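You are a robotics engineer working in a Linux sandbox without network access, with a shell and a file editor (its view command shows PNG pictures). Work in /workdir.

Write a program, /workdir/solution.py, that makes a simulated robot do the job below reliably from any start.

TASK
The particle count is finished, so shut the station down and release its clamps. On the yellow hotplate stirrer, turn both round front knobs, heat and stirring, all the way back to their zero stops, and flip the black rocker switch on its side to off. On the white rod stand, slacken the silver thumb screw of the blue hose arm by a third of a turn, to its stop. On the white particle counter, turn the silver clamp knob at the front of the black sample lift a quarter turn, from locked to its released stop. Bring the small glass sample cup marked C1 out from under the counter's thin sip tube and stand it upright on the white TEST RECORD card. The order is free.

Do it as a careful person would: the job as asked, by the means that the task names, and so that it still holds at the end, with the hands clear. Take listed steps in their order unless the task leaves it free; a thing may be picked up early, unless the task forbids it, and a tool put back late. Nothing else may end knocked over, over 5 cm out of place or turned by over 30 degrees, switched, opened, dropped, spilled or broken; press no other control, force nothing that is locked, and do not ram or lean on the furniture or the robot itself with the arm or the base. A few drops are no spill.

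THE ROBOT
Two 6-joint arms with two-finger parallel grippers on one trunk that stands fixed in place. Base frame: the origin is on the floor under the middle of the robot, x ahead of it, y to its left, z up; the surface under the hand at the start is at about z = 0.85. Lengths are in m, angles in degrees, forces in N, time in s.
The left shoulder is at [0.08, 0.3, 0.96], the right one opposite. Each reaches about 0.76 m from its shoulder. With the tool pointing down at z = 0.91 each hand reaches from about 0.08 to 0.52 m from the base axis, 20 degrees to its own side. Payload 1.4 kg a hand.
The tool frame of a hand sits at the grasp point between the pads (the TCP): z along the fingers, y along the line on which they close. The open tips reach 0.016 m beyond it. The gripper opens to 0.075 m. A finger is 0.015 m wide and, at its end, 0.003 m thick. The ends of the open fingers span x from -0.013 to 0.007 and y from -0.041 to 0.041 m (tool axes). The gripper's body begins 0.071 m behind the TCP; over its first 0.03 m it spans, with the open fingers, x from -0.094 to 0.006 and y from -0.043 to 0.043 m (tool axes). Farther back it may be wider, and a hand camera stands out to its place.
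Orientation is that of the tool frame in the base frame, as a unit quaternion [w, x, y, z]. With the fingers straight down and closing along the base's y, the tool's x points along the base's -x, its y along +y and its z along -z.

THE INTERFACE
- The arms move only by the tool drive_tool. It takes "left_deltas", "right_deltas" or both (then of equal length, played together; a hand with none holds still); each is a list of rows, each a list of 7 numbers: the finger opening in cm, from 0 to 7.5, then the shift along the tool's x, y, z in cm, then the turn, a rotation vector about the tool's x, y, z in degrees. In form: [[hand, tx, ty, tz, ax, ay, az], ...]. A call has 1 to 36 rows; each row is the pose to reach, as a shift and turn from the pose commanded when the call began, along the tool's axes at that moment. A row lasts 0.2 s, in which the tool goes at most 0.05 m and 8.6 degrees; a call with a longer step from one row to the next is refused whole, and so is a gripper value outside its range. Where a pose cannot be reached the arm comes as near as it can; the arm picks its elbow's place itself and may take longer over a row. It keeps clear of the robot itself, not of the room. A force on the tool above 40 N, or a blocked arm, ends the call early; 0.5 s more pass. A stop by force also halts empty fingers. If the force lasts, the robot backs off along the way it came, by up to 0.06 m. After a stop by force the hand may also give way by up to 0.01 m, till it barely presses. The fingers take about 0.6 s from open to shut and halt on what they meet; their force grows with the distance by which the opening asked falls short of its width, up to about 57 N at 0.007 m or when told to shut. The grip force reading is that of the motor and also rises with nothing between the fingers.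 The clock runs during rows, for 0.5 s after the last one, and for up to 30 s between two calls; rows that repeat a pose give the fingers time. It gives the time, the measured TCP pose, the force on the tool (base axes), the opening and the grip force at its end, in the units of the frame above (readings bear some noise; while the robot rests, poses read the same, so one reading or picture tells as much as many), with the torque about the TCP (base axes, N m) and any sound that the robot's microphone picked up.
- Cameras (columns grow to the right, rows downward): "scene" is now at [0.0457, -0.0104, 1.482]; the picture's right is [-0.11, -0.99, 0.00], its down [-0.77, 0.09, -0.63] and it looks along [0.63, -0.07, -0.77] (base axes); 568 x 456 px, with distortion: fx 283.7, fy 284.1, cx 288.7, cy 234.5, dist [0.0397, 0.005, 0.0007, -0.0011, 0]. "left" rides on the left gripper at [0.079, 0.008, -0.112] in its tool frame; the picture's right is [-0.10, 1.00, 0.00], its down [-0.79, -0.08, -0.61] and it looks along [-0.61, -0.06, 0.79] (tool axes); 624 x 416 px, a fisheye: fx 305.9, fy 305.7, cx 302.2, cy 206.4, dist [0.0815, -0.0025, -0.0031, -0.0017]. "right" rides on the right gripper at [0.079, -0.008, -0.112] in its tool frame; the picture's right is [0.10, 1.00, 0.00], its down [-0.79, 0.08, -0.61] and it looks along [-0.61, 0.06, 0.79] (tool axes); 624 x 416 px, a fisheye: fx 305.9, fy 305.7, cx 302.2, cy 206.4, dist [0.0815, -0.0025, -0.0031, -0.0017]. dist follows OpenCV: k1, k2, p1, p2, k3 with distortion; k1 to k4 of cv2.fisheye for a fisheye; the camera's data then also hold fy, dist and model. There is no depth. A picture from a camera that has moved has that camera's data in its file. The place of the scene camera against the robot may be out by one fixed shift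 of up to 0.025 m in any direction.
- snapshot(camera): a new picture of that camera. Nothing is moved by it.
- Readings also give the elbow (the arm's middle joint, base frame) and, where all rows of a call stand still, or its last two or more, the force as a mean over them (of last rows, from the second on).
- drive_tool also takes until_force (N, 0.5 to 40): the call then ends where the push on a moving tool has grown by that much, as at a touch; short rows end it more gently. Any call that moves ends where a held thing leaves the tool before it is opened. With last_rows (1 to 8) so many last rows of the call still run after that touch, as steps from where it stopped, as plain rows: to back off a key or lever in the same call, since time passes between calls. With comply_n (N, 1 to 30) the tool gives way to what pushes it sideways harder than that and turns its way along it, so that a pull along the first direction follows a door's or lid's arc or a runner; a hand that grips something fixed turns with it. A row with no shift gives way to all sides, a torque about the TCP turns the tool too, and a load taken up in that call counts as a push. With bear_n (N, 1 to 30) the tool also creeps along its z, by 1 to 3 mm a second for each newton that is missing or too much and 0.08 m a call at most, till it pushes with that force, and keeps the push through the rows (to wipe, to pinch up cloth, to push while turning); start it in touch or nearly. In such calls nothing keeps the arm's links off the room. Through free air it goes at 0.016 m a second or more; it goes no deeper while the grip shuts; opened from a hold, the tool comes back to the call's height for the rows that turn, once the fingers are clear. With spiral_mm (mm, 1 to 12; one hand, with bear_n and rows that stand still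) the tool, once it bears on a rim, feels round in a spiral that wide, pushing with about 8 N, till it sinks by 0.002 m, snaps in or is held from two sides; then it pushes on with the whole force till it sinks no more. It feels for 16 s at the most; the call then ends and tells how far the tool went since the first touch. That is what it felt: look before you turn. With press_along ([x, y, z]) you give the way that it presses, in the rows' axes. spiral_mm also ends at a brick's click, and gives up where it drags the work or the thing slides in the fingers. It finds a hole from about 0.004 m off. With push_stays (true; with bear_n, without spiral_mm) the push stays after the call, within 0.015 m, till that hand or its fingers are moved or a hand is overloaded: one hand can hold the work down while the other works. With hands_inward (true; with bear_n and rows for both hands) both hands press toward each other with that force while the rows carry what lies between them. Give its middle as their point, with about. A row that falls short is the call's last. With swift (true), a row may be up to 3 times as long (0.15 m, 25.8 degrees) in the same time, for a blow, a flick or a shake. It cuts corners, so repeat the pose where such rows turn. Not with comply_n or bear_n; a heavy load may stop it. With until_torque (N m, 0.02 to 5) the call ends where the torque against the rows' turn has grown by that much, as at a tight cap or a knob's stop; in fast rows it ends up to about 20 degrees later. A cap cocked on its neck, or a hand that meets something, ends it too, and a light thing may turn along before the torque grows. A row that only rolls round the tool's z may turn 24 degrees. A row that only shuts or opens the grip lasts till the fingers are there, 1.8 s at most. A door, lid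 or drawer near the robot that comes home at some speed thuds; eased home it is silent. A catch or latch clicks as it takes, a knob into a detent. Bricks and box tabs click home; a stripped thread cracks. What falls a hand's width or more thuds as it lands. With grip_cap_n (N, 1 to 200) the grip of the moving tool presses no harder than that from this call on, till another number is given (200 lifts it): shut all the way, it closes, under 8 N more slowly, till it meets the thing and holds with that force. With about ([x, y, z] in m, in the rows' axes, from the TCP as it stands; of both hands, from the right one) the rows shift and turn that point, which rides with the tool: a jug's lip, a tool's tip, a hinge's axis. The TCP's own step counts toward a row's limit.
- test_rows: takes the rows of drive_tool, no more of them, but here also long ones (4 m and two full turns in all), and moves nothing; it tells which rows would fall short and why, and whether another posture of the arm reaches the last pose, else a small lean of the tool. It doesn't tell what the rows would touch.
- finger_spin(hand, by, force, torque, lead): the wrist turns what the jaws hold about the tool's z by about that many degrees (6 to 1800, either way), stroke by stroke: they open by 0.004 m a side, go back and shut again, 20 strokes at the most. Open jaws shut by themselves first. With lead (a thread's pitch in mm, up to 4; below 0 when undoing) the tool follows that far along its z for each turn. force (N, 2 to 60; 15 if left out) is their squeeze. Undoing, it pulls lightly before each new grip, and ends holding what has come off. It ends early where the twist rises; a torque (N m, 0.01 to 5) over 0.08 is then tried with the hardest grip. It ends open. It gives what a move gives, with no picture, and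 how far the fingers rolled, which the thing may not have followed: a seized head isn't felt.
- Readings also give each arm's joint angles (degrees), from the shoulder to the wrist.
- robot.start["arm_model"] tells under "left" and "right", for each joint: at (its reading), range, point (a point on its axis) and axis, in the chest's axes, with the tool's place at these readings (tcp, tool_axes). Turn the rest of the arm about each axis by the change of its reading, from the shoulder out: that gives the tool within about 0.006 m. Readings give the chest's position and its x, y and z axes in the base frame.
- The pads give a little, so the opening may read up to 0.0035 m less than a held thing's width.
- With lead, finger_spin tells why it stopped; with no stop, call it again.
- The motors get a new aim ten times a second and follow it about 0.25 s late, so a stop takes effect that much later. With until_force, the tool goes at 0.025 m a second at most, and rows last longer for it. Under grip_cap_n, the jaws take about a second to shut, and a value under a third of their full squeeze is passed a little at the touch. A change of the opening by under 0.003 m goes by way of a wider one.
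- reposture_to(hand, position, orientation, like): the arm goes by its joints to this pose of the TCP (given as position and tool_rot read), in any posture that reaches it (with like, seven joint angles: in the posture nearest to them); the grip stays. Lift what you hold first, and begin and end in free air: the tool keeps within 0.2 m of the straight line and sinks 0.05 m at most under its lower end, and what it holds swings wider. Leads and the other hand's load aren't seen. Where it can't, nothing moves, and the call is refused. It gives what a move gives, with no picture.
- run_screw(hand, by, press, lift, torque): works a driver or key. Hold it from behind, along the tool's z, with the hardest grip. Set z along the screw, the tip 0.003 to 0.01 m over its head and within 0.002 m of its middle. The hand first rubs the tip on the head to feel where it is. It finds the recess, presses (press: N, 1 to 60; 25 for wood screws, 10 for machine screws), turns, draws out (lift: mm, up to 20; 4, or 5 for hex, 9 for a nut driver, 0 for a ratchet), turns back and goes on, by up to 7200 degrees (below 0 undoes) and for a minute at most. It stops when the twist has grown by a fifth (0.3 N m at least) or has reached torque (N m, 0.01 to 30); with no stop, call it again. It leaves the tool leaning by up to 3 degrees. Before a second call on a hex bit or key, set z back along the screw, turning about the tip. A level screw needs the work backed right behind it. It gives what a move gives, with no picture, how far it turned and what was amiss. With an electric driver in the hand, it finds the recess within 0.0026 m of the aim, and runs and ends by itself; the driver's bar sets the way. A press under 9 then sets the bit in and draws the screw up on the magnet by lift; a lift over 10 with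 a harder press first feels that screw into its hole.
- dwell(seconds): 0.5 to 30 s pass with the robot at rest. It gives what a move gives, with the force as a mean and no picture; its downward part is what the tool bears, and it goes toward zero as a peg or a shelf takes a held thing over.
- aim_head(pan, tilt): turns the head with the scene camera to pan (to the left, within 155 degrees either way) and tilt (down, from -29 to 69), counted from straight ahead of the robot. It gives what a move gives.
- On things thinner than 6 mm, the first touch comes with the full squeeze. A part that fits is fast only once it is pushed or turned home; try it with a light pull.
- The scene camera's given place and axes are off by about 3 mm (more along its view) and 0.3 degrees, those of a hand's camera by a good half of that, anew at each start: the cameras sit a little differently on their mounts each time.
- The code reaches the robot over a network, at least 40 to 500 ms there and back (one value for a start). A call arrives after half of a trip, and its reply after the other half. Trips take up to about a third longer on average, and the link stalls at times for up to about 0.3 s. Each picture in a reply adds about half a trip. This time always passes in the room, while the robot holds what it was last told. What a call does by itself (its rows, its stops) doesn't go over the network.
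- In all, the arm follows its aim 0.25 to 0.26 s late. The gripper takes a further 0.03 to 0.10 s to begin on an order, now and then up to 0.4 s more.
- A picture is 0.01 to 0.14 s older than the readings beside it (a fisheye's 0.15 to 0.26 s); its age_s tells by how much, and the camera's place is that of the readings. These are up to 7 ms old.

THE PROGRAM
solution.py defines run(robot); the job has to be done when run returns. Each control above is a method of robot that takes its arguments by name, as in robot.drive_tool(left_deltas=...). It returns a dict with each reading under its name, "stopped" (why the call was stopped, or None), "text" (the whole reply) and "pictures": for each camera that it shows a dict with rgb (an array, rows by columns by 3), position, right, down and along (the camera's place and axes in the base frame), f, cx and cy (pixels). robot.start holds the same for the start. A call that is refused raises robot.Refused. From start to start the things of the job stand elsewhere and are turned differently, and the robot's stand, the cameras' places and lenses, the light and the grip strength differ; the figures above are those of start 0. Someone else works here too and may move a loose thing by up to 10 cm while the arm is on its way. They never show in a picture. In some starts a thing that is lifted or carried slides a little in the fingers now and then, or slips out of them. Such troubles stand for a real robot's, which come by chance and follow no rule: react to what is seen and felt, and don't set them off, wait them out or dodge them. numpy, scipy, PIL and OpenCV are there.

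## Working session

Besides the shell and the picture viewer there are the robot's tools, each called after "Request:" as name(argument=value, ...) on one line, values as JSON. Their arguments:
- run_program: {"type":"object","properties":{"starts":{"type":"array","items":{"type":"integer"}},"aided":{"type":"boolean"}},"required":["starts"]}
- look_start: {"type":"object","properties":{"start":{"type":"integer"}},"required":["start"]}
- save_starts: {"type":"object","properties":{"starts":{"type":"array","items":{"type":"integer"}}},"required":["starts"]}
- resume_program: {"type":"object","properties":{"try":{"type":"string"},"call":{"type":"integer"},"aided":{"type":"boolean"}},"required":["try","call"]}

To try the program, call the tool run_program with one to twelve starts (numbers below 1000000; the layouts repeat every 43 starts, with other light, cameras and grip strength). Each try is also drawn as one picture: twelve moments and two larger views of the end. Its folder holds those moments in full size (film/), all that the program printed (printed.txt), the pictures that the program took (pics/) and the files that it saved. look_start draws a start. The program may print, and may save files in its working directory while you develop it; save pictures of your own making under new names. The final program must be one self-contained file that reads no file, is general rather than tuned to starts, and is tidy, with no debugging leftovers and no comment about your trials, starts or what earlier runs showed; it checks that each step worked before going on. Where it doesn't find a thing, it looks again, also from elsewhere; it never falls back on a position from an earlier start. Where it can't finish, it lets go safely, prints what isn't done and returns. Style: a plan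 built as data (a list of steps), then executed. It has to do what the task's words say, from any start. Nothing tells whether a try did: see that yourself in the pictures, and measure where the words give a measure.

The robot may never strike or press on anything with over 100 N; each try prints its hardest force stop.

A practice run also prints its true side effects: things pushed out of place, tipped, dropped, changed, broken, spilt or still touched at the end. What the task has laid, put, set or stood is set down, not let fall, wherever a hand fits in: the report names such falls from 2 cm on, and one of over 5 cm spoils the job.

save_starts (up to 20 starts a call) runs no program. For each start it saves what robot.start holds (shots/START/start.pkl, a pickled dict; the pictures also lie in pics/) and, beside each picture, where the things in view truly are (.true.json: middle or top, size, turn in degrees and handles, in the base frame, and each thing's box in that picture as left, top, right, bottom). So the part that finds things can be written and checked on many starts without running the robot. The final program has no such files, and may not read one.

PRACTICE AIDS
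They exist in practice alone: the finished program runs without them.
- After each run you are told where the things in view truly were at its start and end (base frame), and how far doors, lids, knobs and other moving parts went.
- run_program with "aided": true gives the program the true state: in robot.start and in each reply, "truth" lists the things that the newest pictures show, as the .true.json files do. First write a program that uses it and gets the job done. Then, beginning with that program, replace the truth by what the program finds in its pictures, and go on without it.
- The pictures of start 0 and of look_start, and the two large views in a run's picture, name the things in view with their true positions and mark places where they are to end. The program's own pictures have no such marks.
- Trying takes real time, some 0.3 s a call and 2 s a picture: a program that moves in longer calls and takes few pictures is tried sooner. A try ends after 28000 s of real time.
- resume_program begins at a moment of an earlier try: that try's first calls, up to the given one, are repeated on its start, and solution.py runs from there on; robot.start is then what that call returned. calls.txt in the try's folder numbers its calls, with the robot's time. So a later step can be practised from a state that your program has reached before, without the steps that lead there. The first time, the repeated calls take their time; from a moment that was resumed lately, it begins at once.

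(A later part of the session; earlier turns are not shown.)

View /workdir/view/a.png

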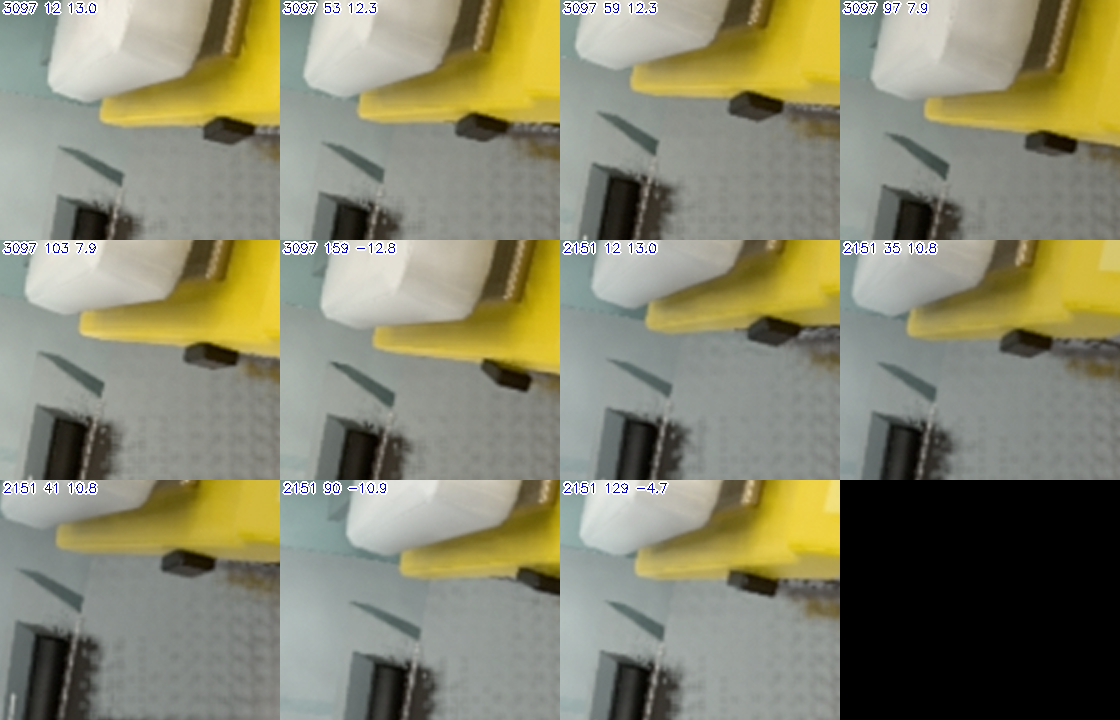

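```bash
cd /workdir; ls; ls src dev | head -100; wc -l src/*.py; cat dev/mk.sh
```

```text
dev
pics
runs
shots
solution.py
src
start0
view
dev:
aid_vision.py
aid_wrap.py
ba.py
c1.py
c2.py
cam.py
clean_036.py
cmd_.py
ct.pkl
ct_T.pkl
cu.py
ds.py
e1.py
e2.py
e3.py
f1.py
f10.py
f11.py
f12.py
f2.py
f3.py
f4.py
f5.py
f6.py
f7.py
f8.py
f9.py
feas.py
fin.py
fr.py
fr2.py
fr3.py
fr4.py
fric.py
g1.py
g2.py
g3.py
g4.py
g5.py
hp.pkl
hp_T.pkl
keep_solution.py
kp.py
lg.sh
lib0.py
lint.py
lp.py
m_ct.py
m_hp.py
m_st.py
mk.sh
mkaid.sh
mont.py
old
p1.py
p2.py
p3.py
p4.py
p5.py
p6.py
p7.py
pba.py
pk.py
pk2.py
plantest.py
pt.py
seg.sh
sm.py
spy.py
src_036
st.pkl
st_T.pkl
summ.py
sw.py
sw.sh
t1.py
t10.py
t11.py
t12.py
t13.py
t14.py
t15.py
t16.py
t17.py
t18.py
t19.py
t2.py
t20.py
t21.py
t22.py
t23.py
t24.py
t3.py
t4.py
t5.py
t6.py
t7.py
t8.py
t9.py
   99 src/a_geom.py
  129 src/b_arm.py
   89 src/c_things.py
  290 src/d1_fit.py
  129 src/d2_models.py
  131 src/d3_belief.py
   90 src/d4_read.py
  222 src/e_hand.py
  245 src/f_plans.py
  132 src/g_cell.py
  281 src/h_steps.py
   43 src/z_run.py
 1880 total
cd /workdir; cat src/*.py > solution.py; python -m pyflakes solution.py 2>/dev/null; [ "$1" = clean ] || cat dev/spy.py >> solution.py; python -c "import solution"; rm -rf __pycache__; wc -l solution.py
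```

```bash
cd /workdir; cat src/h_steps.py src/z_run.py
```

```text
# ---------------------------------------------------------------- finding the devices

def survey(cell):
    """Get the arms out of the way and find the three devices with the head camera."""
    belief = cell.belief
    for hand in cell.hands:
        rise = BENCH_Z + 0.115 - hand.pose[2, 3]
        if rise > 0:
            hand.glide(shift(0, 0, rise) @ hand.aim, step=0.025)
    for picture in cell.overviews():
        for name in [name for name in LANDMARKS if name not in belief.origin]:
            if any(belief.search(picture, name, guesses, standing(0.012, 4))
                   for guesses in landmark_guesses(picture, name)):
                belief.blur(belief.part[name], standing(0.007, 1.2))
        missing = [name for name in LANDMARKS if name not in belief.origin]
        if not missing:
            return
    raise Trouble(f"not found: {', '.join(missing)}")


def reach(cell, hand, name, offset, opening):
    """Bring the open hand to `offset` on a thing, which is measured twice more on the way in."""
    planned = cell.pose(name) @ offset
    planned_strain = strain(hand.arm.joints(planned))

    def measured():
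        cell.measure(hand, name)
        target = cell.pose(name) @ offset
        if (np.linalg.norm(target[:3, 3] - planned[:3, 3]) > 0.012
                or strain(hand.arm.joints(target)) > planned_strain + 8):
            raise Trouble(f"the {name} is not where it was")
        return target

    hand.grip = opening
    hand.go_to(drawn_back(planned, FAR))
    hand.settle(drawn_back(measured(), NEAR), tolerance=0.004)
    target = measured()
    hand.settle(drawn_back(target, 0.7 * NEAR), tolerance=0.002)
    hand.settle(target, step=0.008)


# ---------------------------------------------------------------- turning dials

MOST_STROKES = 6
OVERTURN, LONGEST_STROKE = 15.0, 150.0
STOP_LAG = 1.3


def turn_dial(cell, dial, wanted, sink=0.0):
    """Grip a dial and turn it anticlockwise, then lower it if it is to sink.

    Returns how far the fingers turned and whether they felt a stop.
    """
    stroke = cell.prepared(dial.device, plan_stroke, dial, np.clip(wanted, 25, LONGEST_STROKE), sink)
    hand, opening = stroke.hand, dial.width + 2 * FINGER_GAP
    reach(cell, hand, dial.device, dial.frame @ stroke.grasp, opening)
    axis = cell.pose(dial.device) @ dial.frame
    held = inverse(hand.pose) @ axis
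    try:
        hand.squeeze(dial.squeeze)
        if not hand.holds(dial.width):
            raise Trouble(f"the fingers missed the {dial.name}")
        start = hand.pose
        angles = np.minimum(np.arange(5, stroke.degrees + 10, 5), stroke.degrees)
        poses = axis @ turn(Z, -angles) @ inverse(axis) @ hand.aim
        hand.move(hand.arm.joints(poses))
        turned = -rotvec(hand.pose @ inverse(start)) @ axis[:3, 2]
        if sink:
            hand.lower_until_it_rests(axis[2, 3] - sink + hand.pose[2, 3] - (hand.pose @ held)[2, 3])
        return turned, stroke.degrees - turned > STOP_LAG
    finally:
        if sink:
            cell.belief.lower(dial.device, axis[2, 3] - (hand.pose @ held)[2, 3], sink / 3)
        hand.let_go(opening)


def zero_knob(cell, dial):
    def pointer(picture):
        return pointer_angle(picture, cell.pose("hotplate"), dial)

    left = cell.inspect("hotplate", pointer)
    for _ in range(MOST_STROKES):
        turned, at_stop = turn_dial(cell, dial, left + OVERTURN)
        driven_home = at_stop or turned > left + OVERTURN / 2
        left = cell.inspect("hotplate", pointer)
        if driven_home and left < 5:
            return
    raise Trouble(f"it still stands at {left:.0f} degrees")


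def slacken_screw(cell):
    """Turn the thumb screw to its stop. The hose arm is loose then, and is let down gently."""
    for _ in range(MOST_STROKES):
        still_up = cell.pose("stand")[2, 3] > BENCH_Z - HOSE_ARM_DROP / 2
        turned, at_stop = turn_dial(cell, THUMB_SCREW, THUMB_SCREW.travel + OVERTURN - cell.screw_turned,
                                    sink=HOSE_ARM_DROP * still_up)
        cell.screw_turned += turned
        cell.inspect("stand")
        if cell.screw_turned > THUMB_SCREW.travel + (-8 if at_stop else 2 * OVERTURN):
            return
    raise Trouble("its stop is not reached")


def release_clamp(cell):
    belief, travel = cell.belief, CLAMP_KNOB.travel

    def lobes(picture):
        angle = star_angle(picture, cell.pose("counter"), belief.star_turned)
        return angle - 72 * (angle > travel + 8)

    for _ in range(MOST_STROKES):
        turned, at_stop = turn_dial(cell, CLAMP_KNOB, travel + OVERTURN - belief.star_turned)
        driven_home = at_stop or belief.star_turned + turned > travel + OVERTURN / 2
        belief.star_turned = min(belief.star_turned + turned, travel)
        belief.star_turned = cell.inspect("counter", lobes)
        if driven_home and belief.star_turned > travel - 4:
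            return
    raise Trouble(f"it stands at {belief.star_turned:.0f} degrees")


# ---------------------------------------------------------------- the switch

# Only a short stretch of the rocker tips it right over, so it is tapped at several places along
# the line of sight, from front to back. The push (in the hotplate's axes) goes inward and to the rear.
TAPS = np.linspace(-0.005, 0.0125, 6)
TAP_FORCE = np.array([3.5, -4.5, 0.0])
ROCKER_OVER = -8


def tap(hand, hotplate, touch):
    """Swing in to `touch`, push there and swing out; tells whether the fingertips kept their height."""
    for _ in range(3):
        hand.settle(swing(hand.arm, hotplate, PRESS_GAP) @ touch, step=0.008)
        hand.relax()
        if abs(hand.pose[2, 3] - touch[2, 3]) < 0.004:
            break
    outside = hand.target[0]
    try:
        hand.swing_to(hand.arm.joints(swing(hand.arm, hotplate, -PRESS_GAP) @ hand.aim)[0], step=0.3)
        return abs(hand.push(hotplate[:3, :3] @ TAP_FORCE)[2, 3] - touch[2, 3]) < 0.005
    finally:
        hand.swing_to(outside, step=0.6)


def press_switch(cell, taps):
    """Press the rocker with the shut fingertips; a tap that slips off is given again.
    Returns the rocker's tilt afterwards."""
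    press = cell.prepared("hotplate", plan_press, taps[2])
    hand, hotplate = press.hand, cell.pose("hotplate")
    standoff = hotplate @ shift(SWITCH_STANDOFF) @ press.touch
    hand.grip = 0.0
    hand.go_to(standoff)
    _, offset, sight = find_rocker(cell.picture(hand), hotplate)
    touches = hotplate @ shift(offset + np.outer(taps, sight)) @ press.touch
    try:
        hand.settle(swing(hand.arm, hotplate, 2 * PRESS_GAP) @ drawn_back(touches[0], 0.015), tolerance=0.004)
        for touch in touches[joint_room(hand.arm.joints(touches)) > 4]:
            if not tap(hand, hotplate, touch):
                tap(hand, hotplate, touch)
    finally:
        hand.glide(standoff)
    return find_rocker(cell.picture(hand), hotplate)[0]


def switch_off(cell):
    for farther in (0, 0.005):
        tilt = press_switch(cell, TAPS + farther)
        if cell.inspect("hotplate", lambda picture: displays_lit(picture, cell.pose("hotplate"))):
            reason = "the displays are still lit"
        elif tilt > ROCKER_OVER:
            reason = "the rocker is not right over"
        else:
            return
    raise Trouble(reason)


# ---------------------------------------------------------------- the cup

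CUP_SQUEEZE = 14
# The fingers close by more than this when the cup slides down to its rim.
RIM_GIVE = 0.0008
MOST_HAULS = 6
# Places in front of the devices, in the counter's frame, about which the card is looked for.
CARD_SPOTS = [(-0.14, 0.28), (-0.14, 0.14), (-0.14, 0.42), (-0.14, 0.0), (-0.1, 0.56)]


def find_card(cell):
    """Measure the card where it was last, or else look for it along the bench."""
    if "card" in cell.belief.origin:
        with suppress(Trouble):
            return cell.inspect("card")
    for x, y in CARD_SPOTS:
        cell.belief.put("card", cell.pose("counter") @ shift(x, y, 0), CARD_SPREAD)
        with suppress(Trouble):
            return cell.inspect("card")
    del cell.belief.origin["card"]
    raise Trouble("the card is not found")


def find_cup(cell):
    """Measure the cup where it was last, on the lift's platform, or wherever the head sees it."""
    def cup_nearby(picture):
        if not cell.makes_out(picture, "cup"):
            raise Trouble("the cup is not in view")

    if "cup" in cell.belief.origin:
        with suppress(Trouble):
            return cell.inspect("cup")
    with suppress(Trouble):
        return cell.inspect("counter", cup_nearby)
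    for picture in cell.overviews():
        spots = cell.cup_spots(carry(cell.pose("counter"), (-0.1, 0.2, 0)), 0.3)
        if cell.belief.search(picture, "cup", spots, CUP_SPREAD):
            with suppress(Trouble):
                return cell.inspect("cup")
    raise Trouble("the cup is not found")


def carry_cup(cell, hand, grasp, goal):
    """Carry the held cup until it hangs over `goal`, feeling at each stop whether it is still held."""
    _, stops = plan_way(cell, hand, hand.pose @ inverse(grasp), grasp, goal)
    if not stops:
        raise Trouble("there is no clear way for the cup")
    width = hand.read("opening")
    for pose in stops:
        hand.settle(pose @ grasp, step=0.012, tolerance=0.002)
        if hand.read("opening") < width - RIM_GIVE:
            raise Trouble("the cup has slipped")


def haul_cup(cell, haul):
    """Grip the cup, carry it low to its goal and set it down by feel."""
    hand = haul.hand
    reach(cell, hand, "cup", haul.grasp, haul.opening)
    grasp = inverse(cell.pose("cup")) @ hand.pose
    try:
        hand.squeeze(CUP_SQUEEZE)
        if not hand.holds(2 * CUP_RADIUS):
            raise Trouble("the fingers missed the cup")
        carry_cup(cell, hand, grasp, haul.goal)
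        if haul.to_card and cell.makes_out(cell.picture(hand), "card"):
            if np.linalg.norm(card_middle(cell) - haul.goal) > 0.003:
                carry_cup(cell, hand, grasp, card_middle(cell))
    finally:
        with suppress(Trouble):
            if hand.holds(2 * CUP_RADIUS):
                hand.lower_until_it_rests(haul.goal[2] + hand.pose[2, 3] - (hand.pose @ inverse(grasp))[2, 3])
        cup = hand.pose @ inverse(grasp)
        level = PLATFORM_Z if on_platform(cell, cup) else 0
        cell.belief.put("cup", on_bench(*cup[:2, 3], heading(cell.pose("counter"))) @ shift(0, 0, level),
                        CUP_SPREAD)
        hand.let_go(haul.opening)


def cup_is_on_card(cell):
    cup = cell.pose("cup")
    offset = carry(inverse(cell.pose("card")), cup[:3, 3])[:2]
    return (np.abs(offset) < CARD_HALF - CUP_RADIUS + 0.002).all()


def move_cup(cell):
    reason = "it is not on the card"
    for hauls in range(MOST_HAULS + 1):
        find_cup(cell)
        find_card(cell)
        if cup_is_on_card(cell):
            return
        if hauls < MOST_HAULS:
            try:
                haul_cup(cell, cell.prepared("counter", plan_haul))
            except Trouble as trouble:
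                reason = trouble
    raise Trouble(reason)


def clear_hands(cell):
    for hand in cell.hands:
        hand.grip = FULL_OPENING
        hand.park()


# ---------------------------------------------------------------- the job

@dataclass
class Step:
    """One part of the job. The rest is given up if a vital one fails."""
    title: str
    action: callable
    arguments: tuple = ()
    vital: bool = False


PLAN = [
    Step("find the devices", survey, vital=True),
    Step("turn the heat knob to zero", zero_knob, (HEAT_KNOB,)),
    Step("turn the stirring knob to zero", zero_knob, (STIR_KNOB,)),
    Step("switch the hotplate off", switch_off),
    Step("slacken the thumb screw", slacken_screw),
    Step("stand the cup on the card", move_cup),
    Step("release the lift clamp", release_clamp),
    Step("see that the cup still stands on the card", move_cup),
    Step("clear the hands", clear_hands),
]
TRIES = 6


def attempt(cell, step):
    """Carry out a step, trying again after trouble; tells whether it is done."""
    for _ in range(TRIES):
        try:
            step.action(cell, *step.arguments)
            return True
        except (Trouble, np.linalg.LinAlgError) as trouble:
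            reason = trouble
    print(f"Not done: {step.title} ({reason})")
    return False


def run(robot):
    cell = Cell(robot)
    for index, step in enumerate(PLAN):
        if not attempt(cell, step) and step.vital:
            print("Not begun: " + "; ".join(later.title for later in PLAN[index + 1:]))
            return
```

```bash
cd /workdir; cat src/a_geom.py src/b_arm.py src/c_things.py src/d4_read.py
```

```text
"""Shut down the particle-count station.

The head camera finds the three devices. Each thing is then measured with a
hand camera, by fitting a model of its edges, just before the hand works on it.
Every step checks its own result.
"""
from contextlib import suppress
from dataclasses import dataclass
from functools import cached_property
from itertools import product

import cv2
import numpy as np
from scipy.ndimage import map_coordinates
from scipy.spatial.transform import Rotation

# ---------------------------------------------------------------- geometry

X, Y, Z = np.eye(3)
SIDES = ("left", "right")
BENCH_Z = 0.85


class Trouble(Exception):
    """A step cannot go on as planned."""


def unit(v):
    v = np.asarray(v, float)
    return v / (np.linalg.norm(v, axis=-1, keepdims=True) + 1e-12)


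def shift(*offset):
    """Transform for a shift, given as x, y, z or as one vector (or many)."""
    offset = np.asarray(offset if len(offset) == 3 else offset[0], float)
    T = np.tile(np.eye(4), offset.shape[:-1] + (1, 1))
    T[..., :3, 3] = offset
    return T


def turn(axis, degrees=1.0):
    """Transform(s) for a turn about an axis; turn(v) takes v as a rotation vector."""
    vector = np.asarray(degrees, float)[..., None] * np.asarray(axis, float)
    T = shift(np.zeros_like(vector))
    matrix = Rotation.from_rotvec(vector.reshape(-1, 3), degrees=True).as_matrix()
    T[..., :3, :3] = matrix.reshape(vector.shape + (3,))
    return T


def inverse(T):
    return np.linalg.inv(T)


def rotvec(T):
    """Rotation vector of a transform, in degrees."""
    return Rotation.from_matrix(T[..., :3, :3]).as_rotvec(degrees=True)


def carry(T, points):
    """Points, given in frame T, in the frame that T is given in."""
    return np.asarray(points, float) @ np.swapaxes(T[..., :3, :3], -1, -2) + (
        T[..., None, :3, 3] if T.ndim > 2 else T[:3, 3])


def heading(T):
    return np.degrees(np.arctan2(T[1, 0], T[0, 0]))


def on_bench(x, y, yaw=0.0):
    return shift(x, y, BENCH_Z) @ turn(Z, yaw)


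def aim(pitch, yaw=0.0, roll=0.0):
    """Tool orientation: fingers ahead, pitched down, yawed left, then rolled."""
    return turn(Z, yaw) @ turn(Y, 90 + np.asarray(pitch, float)) @ turn(Z, roll)


def drawn_back(T, distance):
    return T @ shift(0, 0, -distance)


def between(A, B, step, angle=5.5):
    """Poses along the straight way from A (left out) to B."""
    vector = rotvec(inverse(A) @ B)
    offset = B[:3, 3] - A[:3, 3]
    count = int(max(np.linalg.norm(offset) / step, np.linalg.norm(vector) / angle)) + 1
    parts = np.arange(1, count + 1) / count
    return shift(parts[:, None] * offset) @ A @ turn(vector, parts)


def wrap(degrees, period=360.0):
    return (degrees + period / 2) % period - period / 2


def grid(*axes):
    """All combinations of the given values, one flat array for each axis."""
    return [a.ravel() for a in np.meshgrid(*axes, indexing="ij")]


# ---------------------------------------------------------------- arm model

UPPER_ARM, FOREARM, WRIST_LINK, FOREARM_BEND = 0.264, 0.2522, 0.074, 13.76
WRIST_TO_TCP = np.array([0.044, 0.0, 0.1657])
ARM_BASE = {"left": np.array([0.06, 0.3, 0.96]), "right": np.array([0.06, -0.3, 0.96])}
SHOULDER_OFFSET = 0.02
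JOINT_LOW = np.array([-120.0, -60.0, 20.0, -85.0, -84.0, -115.0])
JOINT_HIGH = np.array([120.0, 110.0, 168.0, 85.0, 84.0, 115.0])
FULL_OPENING = 0.075
TIP_Z = 0.015
AMPLE_GAP = 0.07
# Sections of a finger in the tool frame: z, least x, greatest x, thickness.
FINGER = [(0.014, -0.007, 0.007, 0.0036), (0.007, -0.012, 0.007, 0.0045),
          (0.0, -0.017, 0.007, 0.0056), (-0.008, -0.023, 0.008, 0.007),
          (-0.017, -0.029, 0.009, 0.009), (-0.028, -0.038, 0.01, 0.0125),
          (-0.042, -0.052, 0.012, 0.017), (-0.057, -0.09, 0.016, 0.021)]


class Arm:
    """The geometry of one arm.

    `errors` tells how the real arm differs from what its motors report: shift and
    tilt of its base, an offset for each joint, and shift and tilt of the hand.
    """

    def __init__(self, side, errors=np.zeros(18)):
        self.base = shift(ARM_BASE[side] + errors[:3]) @ turn(errors[3:6])
        self.offsets = np.array(errors[6:12])
        self.tip = shift(WRIST_TO_TCP + errors[12:15]) @ turn(errors[15:])

    def frames(self, q):
        """Frames of the upper arm's end, the forearm, the wrist and the tool for joint angles q."""
        q = np.asarray(q, float) + self.offsets
        shoulder = self.base @ turn(Z, q[..., 0]) @ shift(SHOULDER_OFFSET, 0, 0)
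        elbow = shoulder @ turn(Y, q[..., 1]) @ shift(0, 0, UPPER_ARM)
        forearm = elbow @ turn(Y, q[..., 2] - FOREARM_BEND)
        wrist = forearm @ shift(0, 0, FOREARM) @ turn(Y, q[..., 3] + FOREARM_BEND) @ shift(0, 0, WRIST_LINK)
        return elbow, forearm, wrist, wrist @ turn(X, q[..., 4]) @ turn(Z, q[..., 5]) @ self.tip

    def tool(self, q):
        return self.frames(q)[-1]

    def joints(self, T):
        """Elbow-up joint angles for tool poses; a pose out of reach gets a straight elbow."""
        T = inverse(self.base) @ np.asarray(T) @ inverse(self.tip)
        wrist = T[..., :3, 3]
        yaw = np.degrees(np.arctan2(wrist[..., 1], wrist[..., 0]))
        local = turn(Z, -yaw) @ T
        sway = np.degrees(np.arcsin(np.clip(-local[..., 1, 2], -1, 1)))
        pitch = wrap(np.degrees(np.arctan2(local[..., 0, 2], local[..., 2, 2])) - 120) + 120
        roll = np.degrees(np.arctan2(local[..., 1, 0], local[..., 1, 1]))
        out = (np.hypot(wrist[..., 0], wrist[..., 1]) - SHOULDER_OFFSET
               - WRIST_LINK * np.sin(np.radians(pitch)))
        up = wrist[..., 2] - WRIST_LINK * np.cos(np.radians(pitch))
        cosine = (out ** 2 + up ** 2 - UPPER_ARM ** 2 - FOREARM ** 2) / (2 * UPPER_ARM * FOREARM)
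        bend = np.arccos(np.clip(cosine, -1, 1))
        shoulder = np.degrees(np.arctan2(out, up) - np.arctan2(
            FOREARM * np.sin(bend), UPPER_ARM + FOREARM * np.cos(bend)))
        elbow = np.degrees(bend) + FOREARM_BEND
        return np.stack([yaw, shoulder, elbow, pitch - shoulder - elbow, sway, roll], -1) - self.offsets

    def balls(self, q, opening):
        """Centres (postures, balls, 3) and radii of the balls that cover the whole arm."""
        elbow, forearm, wrist, tool = self.frames(np.reshape(q, (-1, 6)))
        hand = hand_balls(opening)
        centres = [carry(tool, hand[:, :3]), carry(wrist, [(-0.055, 0, 0), (-0.04, 0, -0.055)]),
                   carry(forearm, [(-0.05 * np.sin(np.pi * min(t * 1.6, 1 - t / 2)), 0, t * FOREARM)
                                   for t in np.linspace(0, 1, 6)]),
                   carry(elbow, [(0, 0, -t * UPPER_ARM) for t in (0.25, 0.5, 0.75)])]
        return np.concatenate(centres, 1), np.r_[hand[:, 3], 0.047, 0.05, np.full(9, 0.055)]

    def clearance(self, q, opening, solids):
        """For each posture, the gap between the arm and the nearest solid, up to AMPLE_GAP."""
        centres, radii = self.balls(q, opening)
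        middles = (centres.max(0) + centres.min(0)) / 2
        spreads = np.linalg.norm(centres - middles, axis=-1).max(0) + radii
        gaps = np.full(len(centres), AMPLE_GAP)
        for solid in solids:
            near = solid.distance(middles) - spreads < AMPLE_GAP
            if near.any():
                gaps = np.minimum(gaps, (solid.distance(centres[:, near]) - radii[near]).min(-1))
        return gaps


def joint_room(q):
    """Degrees to the nearest joint limit; below zero where the pose is out of range."""
    return np.minimum(q - JOINT_LOW, JOINT_HIGH - q).min(-1)


def hand_balls(opening):
    """Balls (x, y, z, radius) that fill the hand, in the tool frame."""
    balls = [(x, sign * (opening / 2 + thickness / 2), z, thickness / 2)
             for z, back, front, thickness in FINGER for sign in (-1, 1)
             for x in np.linspace(back + thickness / 2, front - thickness / 2, 3)]
    balls += [(x, y, -0.08, 0.015) for x in (-0.081, -0.044, -0.007) for y in (-0.03, 0, 0.03)]
    balls += [(-0.044, 0, z, 0.036) for z in (-0.11, -0.14, -0.17)]
    balls += [(-0.082, 0, -0.11, 0.018), (0.01, 0, -0.12, 0.012), (0.045, 0, -0.12, 0.012),
              (0.087, 0, -0.122, 0.021)]
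    return np.array(balls)


@dataclass
class Solid:
    """A box about the origin of its frame, widened in x and y by a radius."""
    name: str
    frame: np.ndarray
    half: np.ndarray
    radius: float = 0.0

    def placed(self, T):
        return Solid(self.name, T @ self.frame, self.half, self.radius)

    def distance(self, points):
        d = np.abs((points - self.frame[:3, 3]) @ self.frame[:3, :3]) - self.half
        flat = (np.hypot(np.maximum(d[..., 0], 0), np.maximum(d[..., 1], 0))
                + np.minimum(np.maximum(d[..., 0], d[..., 1]), 0) - self.radius)
        return (np.hypot(np.maximum(flat, 0), np.maximum(d[..., 2], 0))
                + np.minimum(np.maximum(flat, d[..., 2]), 0))


def box(name, xs, ys, zs, radius=0.0, frame=np.eye(4)):
    low, high = np.array([xs, ys, zs], float).T
    return Solid(name, frame @ shift((low + high) / 2), (high - low) / 2, radius)


def post(name, x, y, zs, radius, frame=np.eye(4)):
    return box(name, (x, x), (y, y), zs, radius, frame)


# ---------------------------------------------------------------- the things
# Each thing has a frame on the bench, with x from its front to its back. The
# hotplate's lies between its knobs, the stand's under its thumb screw (and it
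# sinks with the hose arm), the counter's under the column of the sample lift.

PANEL = shift(0, 0, 0.043) @ turn(Y, -27.3)
# The rocker switch is a black slab: its middle and half size, its rear end, and the way that
# it faces once it is off.
ROCKER, ROCKER_HALF = np.array([0.128, 0.106, 0.052]), np.array([0.009, 0.002, 0.0045])
SWITCH_BUTTON, ROCKER_FACING = ROCKER + 0.0075 * X, turn(Z, -13)[:3, 1]
CUP_RADIUS, CUP_HEIGHT = 0.0285, 0.036
CARD_HALF, CARD_THICKNESS = np.array([0.0635, 0.038]), 0.002
PLATFORM = box("platform", (-0.033, 0.021), (0.030, 0.140), (0, 0.024), 0.015)
PLATFORM_Z = 0.024
SCREW_Z, HOSE_ARM_DROP = 0.302, 0.068


@dataclass
class Dial:
    """A round control. Its frame lies where it is gripped, with z along its axis, inward."""
    name: str
    device: str
    frame: np.ndarray
    width: float
    travel: float
    squeeze: float
    leans: tuple


KNOB_LEANS = (0, -10, 10, -20, 20, -30, -38)
HEAT_KNOB = Dial("heat knob", "hotplate", PANEL @ shift(0, 0.042, 0.012) @ turn(Y, 180),
                 width=0.0345, travel=270, squeeze=20, leans=KNOB_LEANS)
STIR_KNOB = Dial("stirring knob", "hotplate", PANEL @ shift(0, -0.042, 0.012) @ turn(Y, 180),
                 width=0.0345, travel=270, squeeze=20, leans=KNOB_LEANS)
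THUMB_SCREW = Dial("thumb screw", "stand", shift(-0.015, 0, SCREW_Z) @ aim(0),
                   width=0.0247, travel=120, squeeze=28, leans=KNOB_LEANS)
CLAMP_KNOB = Dial("clamp knob", "counter", shift(-0.044, 0, 0.052) @ aim(0),
                  width=0.04, travel=90, squeeze=20, leans=(22, 26, 30, 34, 38, 44))

BENCH = box("bench", (-2, 2), (-2, 2), (0, BENCH_Z))
TRUNK = box("trunk", (-0.1, 0.06), (-0.1, 0.1), (0, 1.6), 0.04)
STAND_FOOT = box("foot", (-0.0375, 0.2075), (-0.115, 0.035), (0, 0.024))
SOLIDS = {
    "hotplate": [
        box("panel", (-0.032, 0.07), (-0.102, 0.102), (-0.02, 0), frame=PANEL),
        box("housing", (0.055, 0.33), (-0.102, 0.102), (0, 0.068)),
        box("plate", (0.1, 0.3), (-0.093, 0.093), (0, 0.1)),
        post("beaker", 0.174, 0.009, (0.1, 0.26), 0.058),
        post("heat knob", 0, 0.042, (0, 0.018), 0.0172, PANEL),
        post("stirring knob", 0, -0.042, (0, 0.018), 0.0172, PANEL)],
    "stand": [
        post("rod", 0.011, -0.02, (0, 0.8), 0.007),
        box("boss", (0, 0.024), (-0.033, 0.015), (0.291, 0.319)),
        box("hose", (0.006, 0.03), (0.015, 0.16), (0.295, 0.35)),
        post("thumb screw", 0, 0, (-0.004, 0.004), 0.0124, THUMB_SCREW.frame)],
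    "counter": [
        PLATFORM,
        post("column", 0.007, 0, (0, 0.3), 0.0186),
        box("head", (-0.015, 0.385), (-0.039, 0.196), (0.282, 0.445)),
        box("body", (0.1, 0.385), (-0.039, 0.196), (0, 0.3)),
        box("body", (0.04, 0.2), (-0.039, 0.086), (0, 0.3)),
        post("tube", -0.007, 0.1, (0.067, 0.13), 0.002),
        box("tube", (-0.005, 0.002), (0.075, 0.099), (0.13, 0.2), 0.002),
        box("tube", (-0.003, 0.005), (0.056, 0.08), (0.2, 0.3), 0.002),
        box("keyboard", (-0.15, 0.04), (-0.57, -0.104), (0, 0.037)),
        box("monitor", (0.08, 0.3), (-0.75, -0.19), (0, 0.45)),
        post("clamp knob", 0, 0, (-0.007, 0.007), 0.0205, CLAMP_KNOB.frame)],
    "cup": [post("cup", 0, 0, (0, CUP_HEIGHT), CUP_RADIUS)],
    "card": [],
}


@dataclass
class Sight:
    """How to look at a thing: the fingers aim at `point` from `back` away, pitched down so far."""
    point: tuple
    pitch: float
    back: float


SIGHTS = {
    "hotplate": Sight((0.01, 0, 0.05), pitch=66, back=0.115),
    "stand": Sight((-0.015, 0.02, SCREW_Z), pitch=12, back=0.12),
    "counter": Sight((-0.035, 0.04, 0.05), pitch=45, back=0.11),
    "cup": Sight((0, 0, 0.03), pitch=52, back=0.12),
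    "card": Sight((0, 0, 0), pitch=80, back=0.11),
}


# ---------------------------------------------------------------- reading pictures

# For each device: the hues of a striking part, where that part is, and its area in view.
LANDMARKS = {"hotplate": ((38, 68), (0.035, 0, 0.045), 0.022),
             "stand": ((12, 38), (0.025, 0.145, 0.324), 0.0003),
             "counter": ((42, 75), (-0.016, -0.004, 0.294), 0.0006)}
LEAST_ROCKER_SCORE = 55


def landmark_guesses(picture, name):
    """For each patch in a head picture that may be a device's landmark: poses for the device."""
    (low, high), point, area = LANDMARKS[name]
    hue, saturation, value = cv2.split(cv2.cvtColor(picture.rgb / 255, cv2.COLOR_RGB2HSV))
    mask = picture.free * ((low < hue) & (hue < high) & (saturation > 0.45) & (value > 0.35))
    _, _, stats, centres = cv2.connectedComponentsWithStats(mask)
    places = picture.at_height(centres[1:], BENCH_Z + point[2])
    depths = carry(inverse(picture.frame), places)[:, 2]
    misfits = np.abs(np.log(stats[1:, cv2.CC_STAT_AREA] * (depths / picture.focal[0]) ** 2 / area))
    misfits[(depths < 0) | (np.hypot(*places.T[:2]) > 1.2)] = np.inf
    return [shift(places[k]) @ turn(Z, np.degrees(np.arctan2(places[k, 1], places[k, 0]))
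                                    + np.arange(-72, 73, 9)) @ shift(-np.array(point))
            for k in np.argsort(misfits)[:3] if misfits[k] < 2]


def brightness(picture, frame, points):
    """Brightness of the picture at points given in `frame`; None unless they are in plain view."""
    pixels = picture.project(carry(frame, points))
    if picture.shows(pixels).mean() > 0.97:
        return picture.sample(picture.rgb[..., :2].mean(-1), pixels)


def pointer_angle(picture, hotplate, dial):
    """How far a hotplate knob is from zero, by the direction of the dark line on its top."""
    points = np.transpose(grid(*[np.linspace(-0.012, 0.012, 61)] * 2))
    points = points[np.hypot(*points.T) < 0.012]
    top = hotplate @ dial.frame @ shift(0, 0, -0.0067) @ turn(Y, 180)
    light = brightness(picture, top, np.c_[points, np.zeros(len(points))])
    if light is None:
        raise Trouble(f"the {dial.name} is hidden")
    dark = 1 - light / np.median(light)
    weights = np.maximum(dark - 0.55 * dark.max(), 0)
    middle = np.average(points, axis=0, weights=weights + 1e-12)
    variances, axes = np.linalg.eigh(np.cov(points.T, aweights=weights + 1e-12))
    way = axes[:, 1] * np.sign(axes[:, 1] @ middle)
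    if dark.max() < 0.15 or variances[0] > 0.3 * variances[1] or way @ unit(middle) < 0.95:
        raise Trouble(f"the pointer of the {dial.name} cannot be made out")
    way += unit(middle)
    return 135 - np.degrees(np.arctan2(way[1], way[0]))


def displays_lit(picture, hotplate):
    """Whether the hotplate's displays show figures."""
    (low, high), (inner, outer) = DISPLAY
    x, y = grid(np.linspace(low + 0.004, high - 0.004, 12), np.linspace(inner + 0.004, outer - 0.004, 48))
    lights = [brightness(picture, hotplate @ PANEL, np.c_[x, sign * y, 0 * x]) for sign in (1, -1)]
    contrasts = [1 - np.percentile(light, 4) / np.percentile(light, 70)
                 for light in lights if light is not None]
    if not contrasts:
        raise Trouble("the displays are hidden")
    return max(contrasts) > 0.25


def find_rocker(picture, hotplate, pace=0.00025):
    """Fit the rocker's outline to its dark patch. Returns its tilt (NaN if it is not made out),
    how far across the hotplate it is from where it was expected, and the line of sight."""
    sight = ROCKER - carry(inverse(hotplate), picture.frame[:3, 3])
    sight /= sight[0]
    y, z = np.meshgrid(*[pace * np.arange(-72, 73)] * 2)
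    offsets = np.stack([0 * y, y, z], -1)
    light = picture.sample(np.sqrt(picture.rgb.max(-1) + 5), picture.project(carry(hotplate, ROCKER + offsets)))
    fits = []
    for tilt in range(-19, 20, 2):
        corners = carry(turn(Z, tilt), list(product(*np.outer(ROCKER_HALF, (-1, 1)))))
        outline = cv2.convexHull(np.int32((corners - corners[:, :1] * sight)[:, 1:] / pace + 50.5))
        patch = cv2.fillConvexPoly(np.zeros((101, 101), np.float32), outline, 1.0)
        kernel = cv2.GaussianBlur(patch, (0, 0), 4) - cv2.GaussianBlur(patch, (0, 0), 2)
        scores = cv2.filter2D(light, -1, kernel / np.linalg.norm(kernel))
        fits.append((scores.max(), tilt, offsets.reshape(-1, 3)[np.argmax(scores)]))
    score, tilt, offset = max(fits, key=lambda fit: fit[0])
    return (tilt, offset, sight) if score > LEAST_ROCKER_SCORE else (np.nan, 0 * X, X)


def star_angle(picture, counter, expected):
    """The turn of the clamp knob; of those that look alike, the nearest to the expected one."""
    angles = expected + np.arange(-36, 36, 2)
    supports = np.array([agreement(picture, star_edges(angle), counter)[0] for angle in angles])
    phase = np.angle(np.sum(supports ** 3 * np.exp(1j * np.radians(5 * (angles - expected)))))
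    return expected + np.degrees(phase) / 5
```

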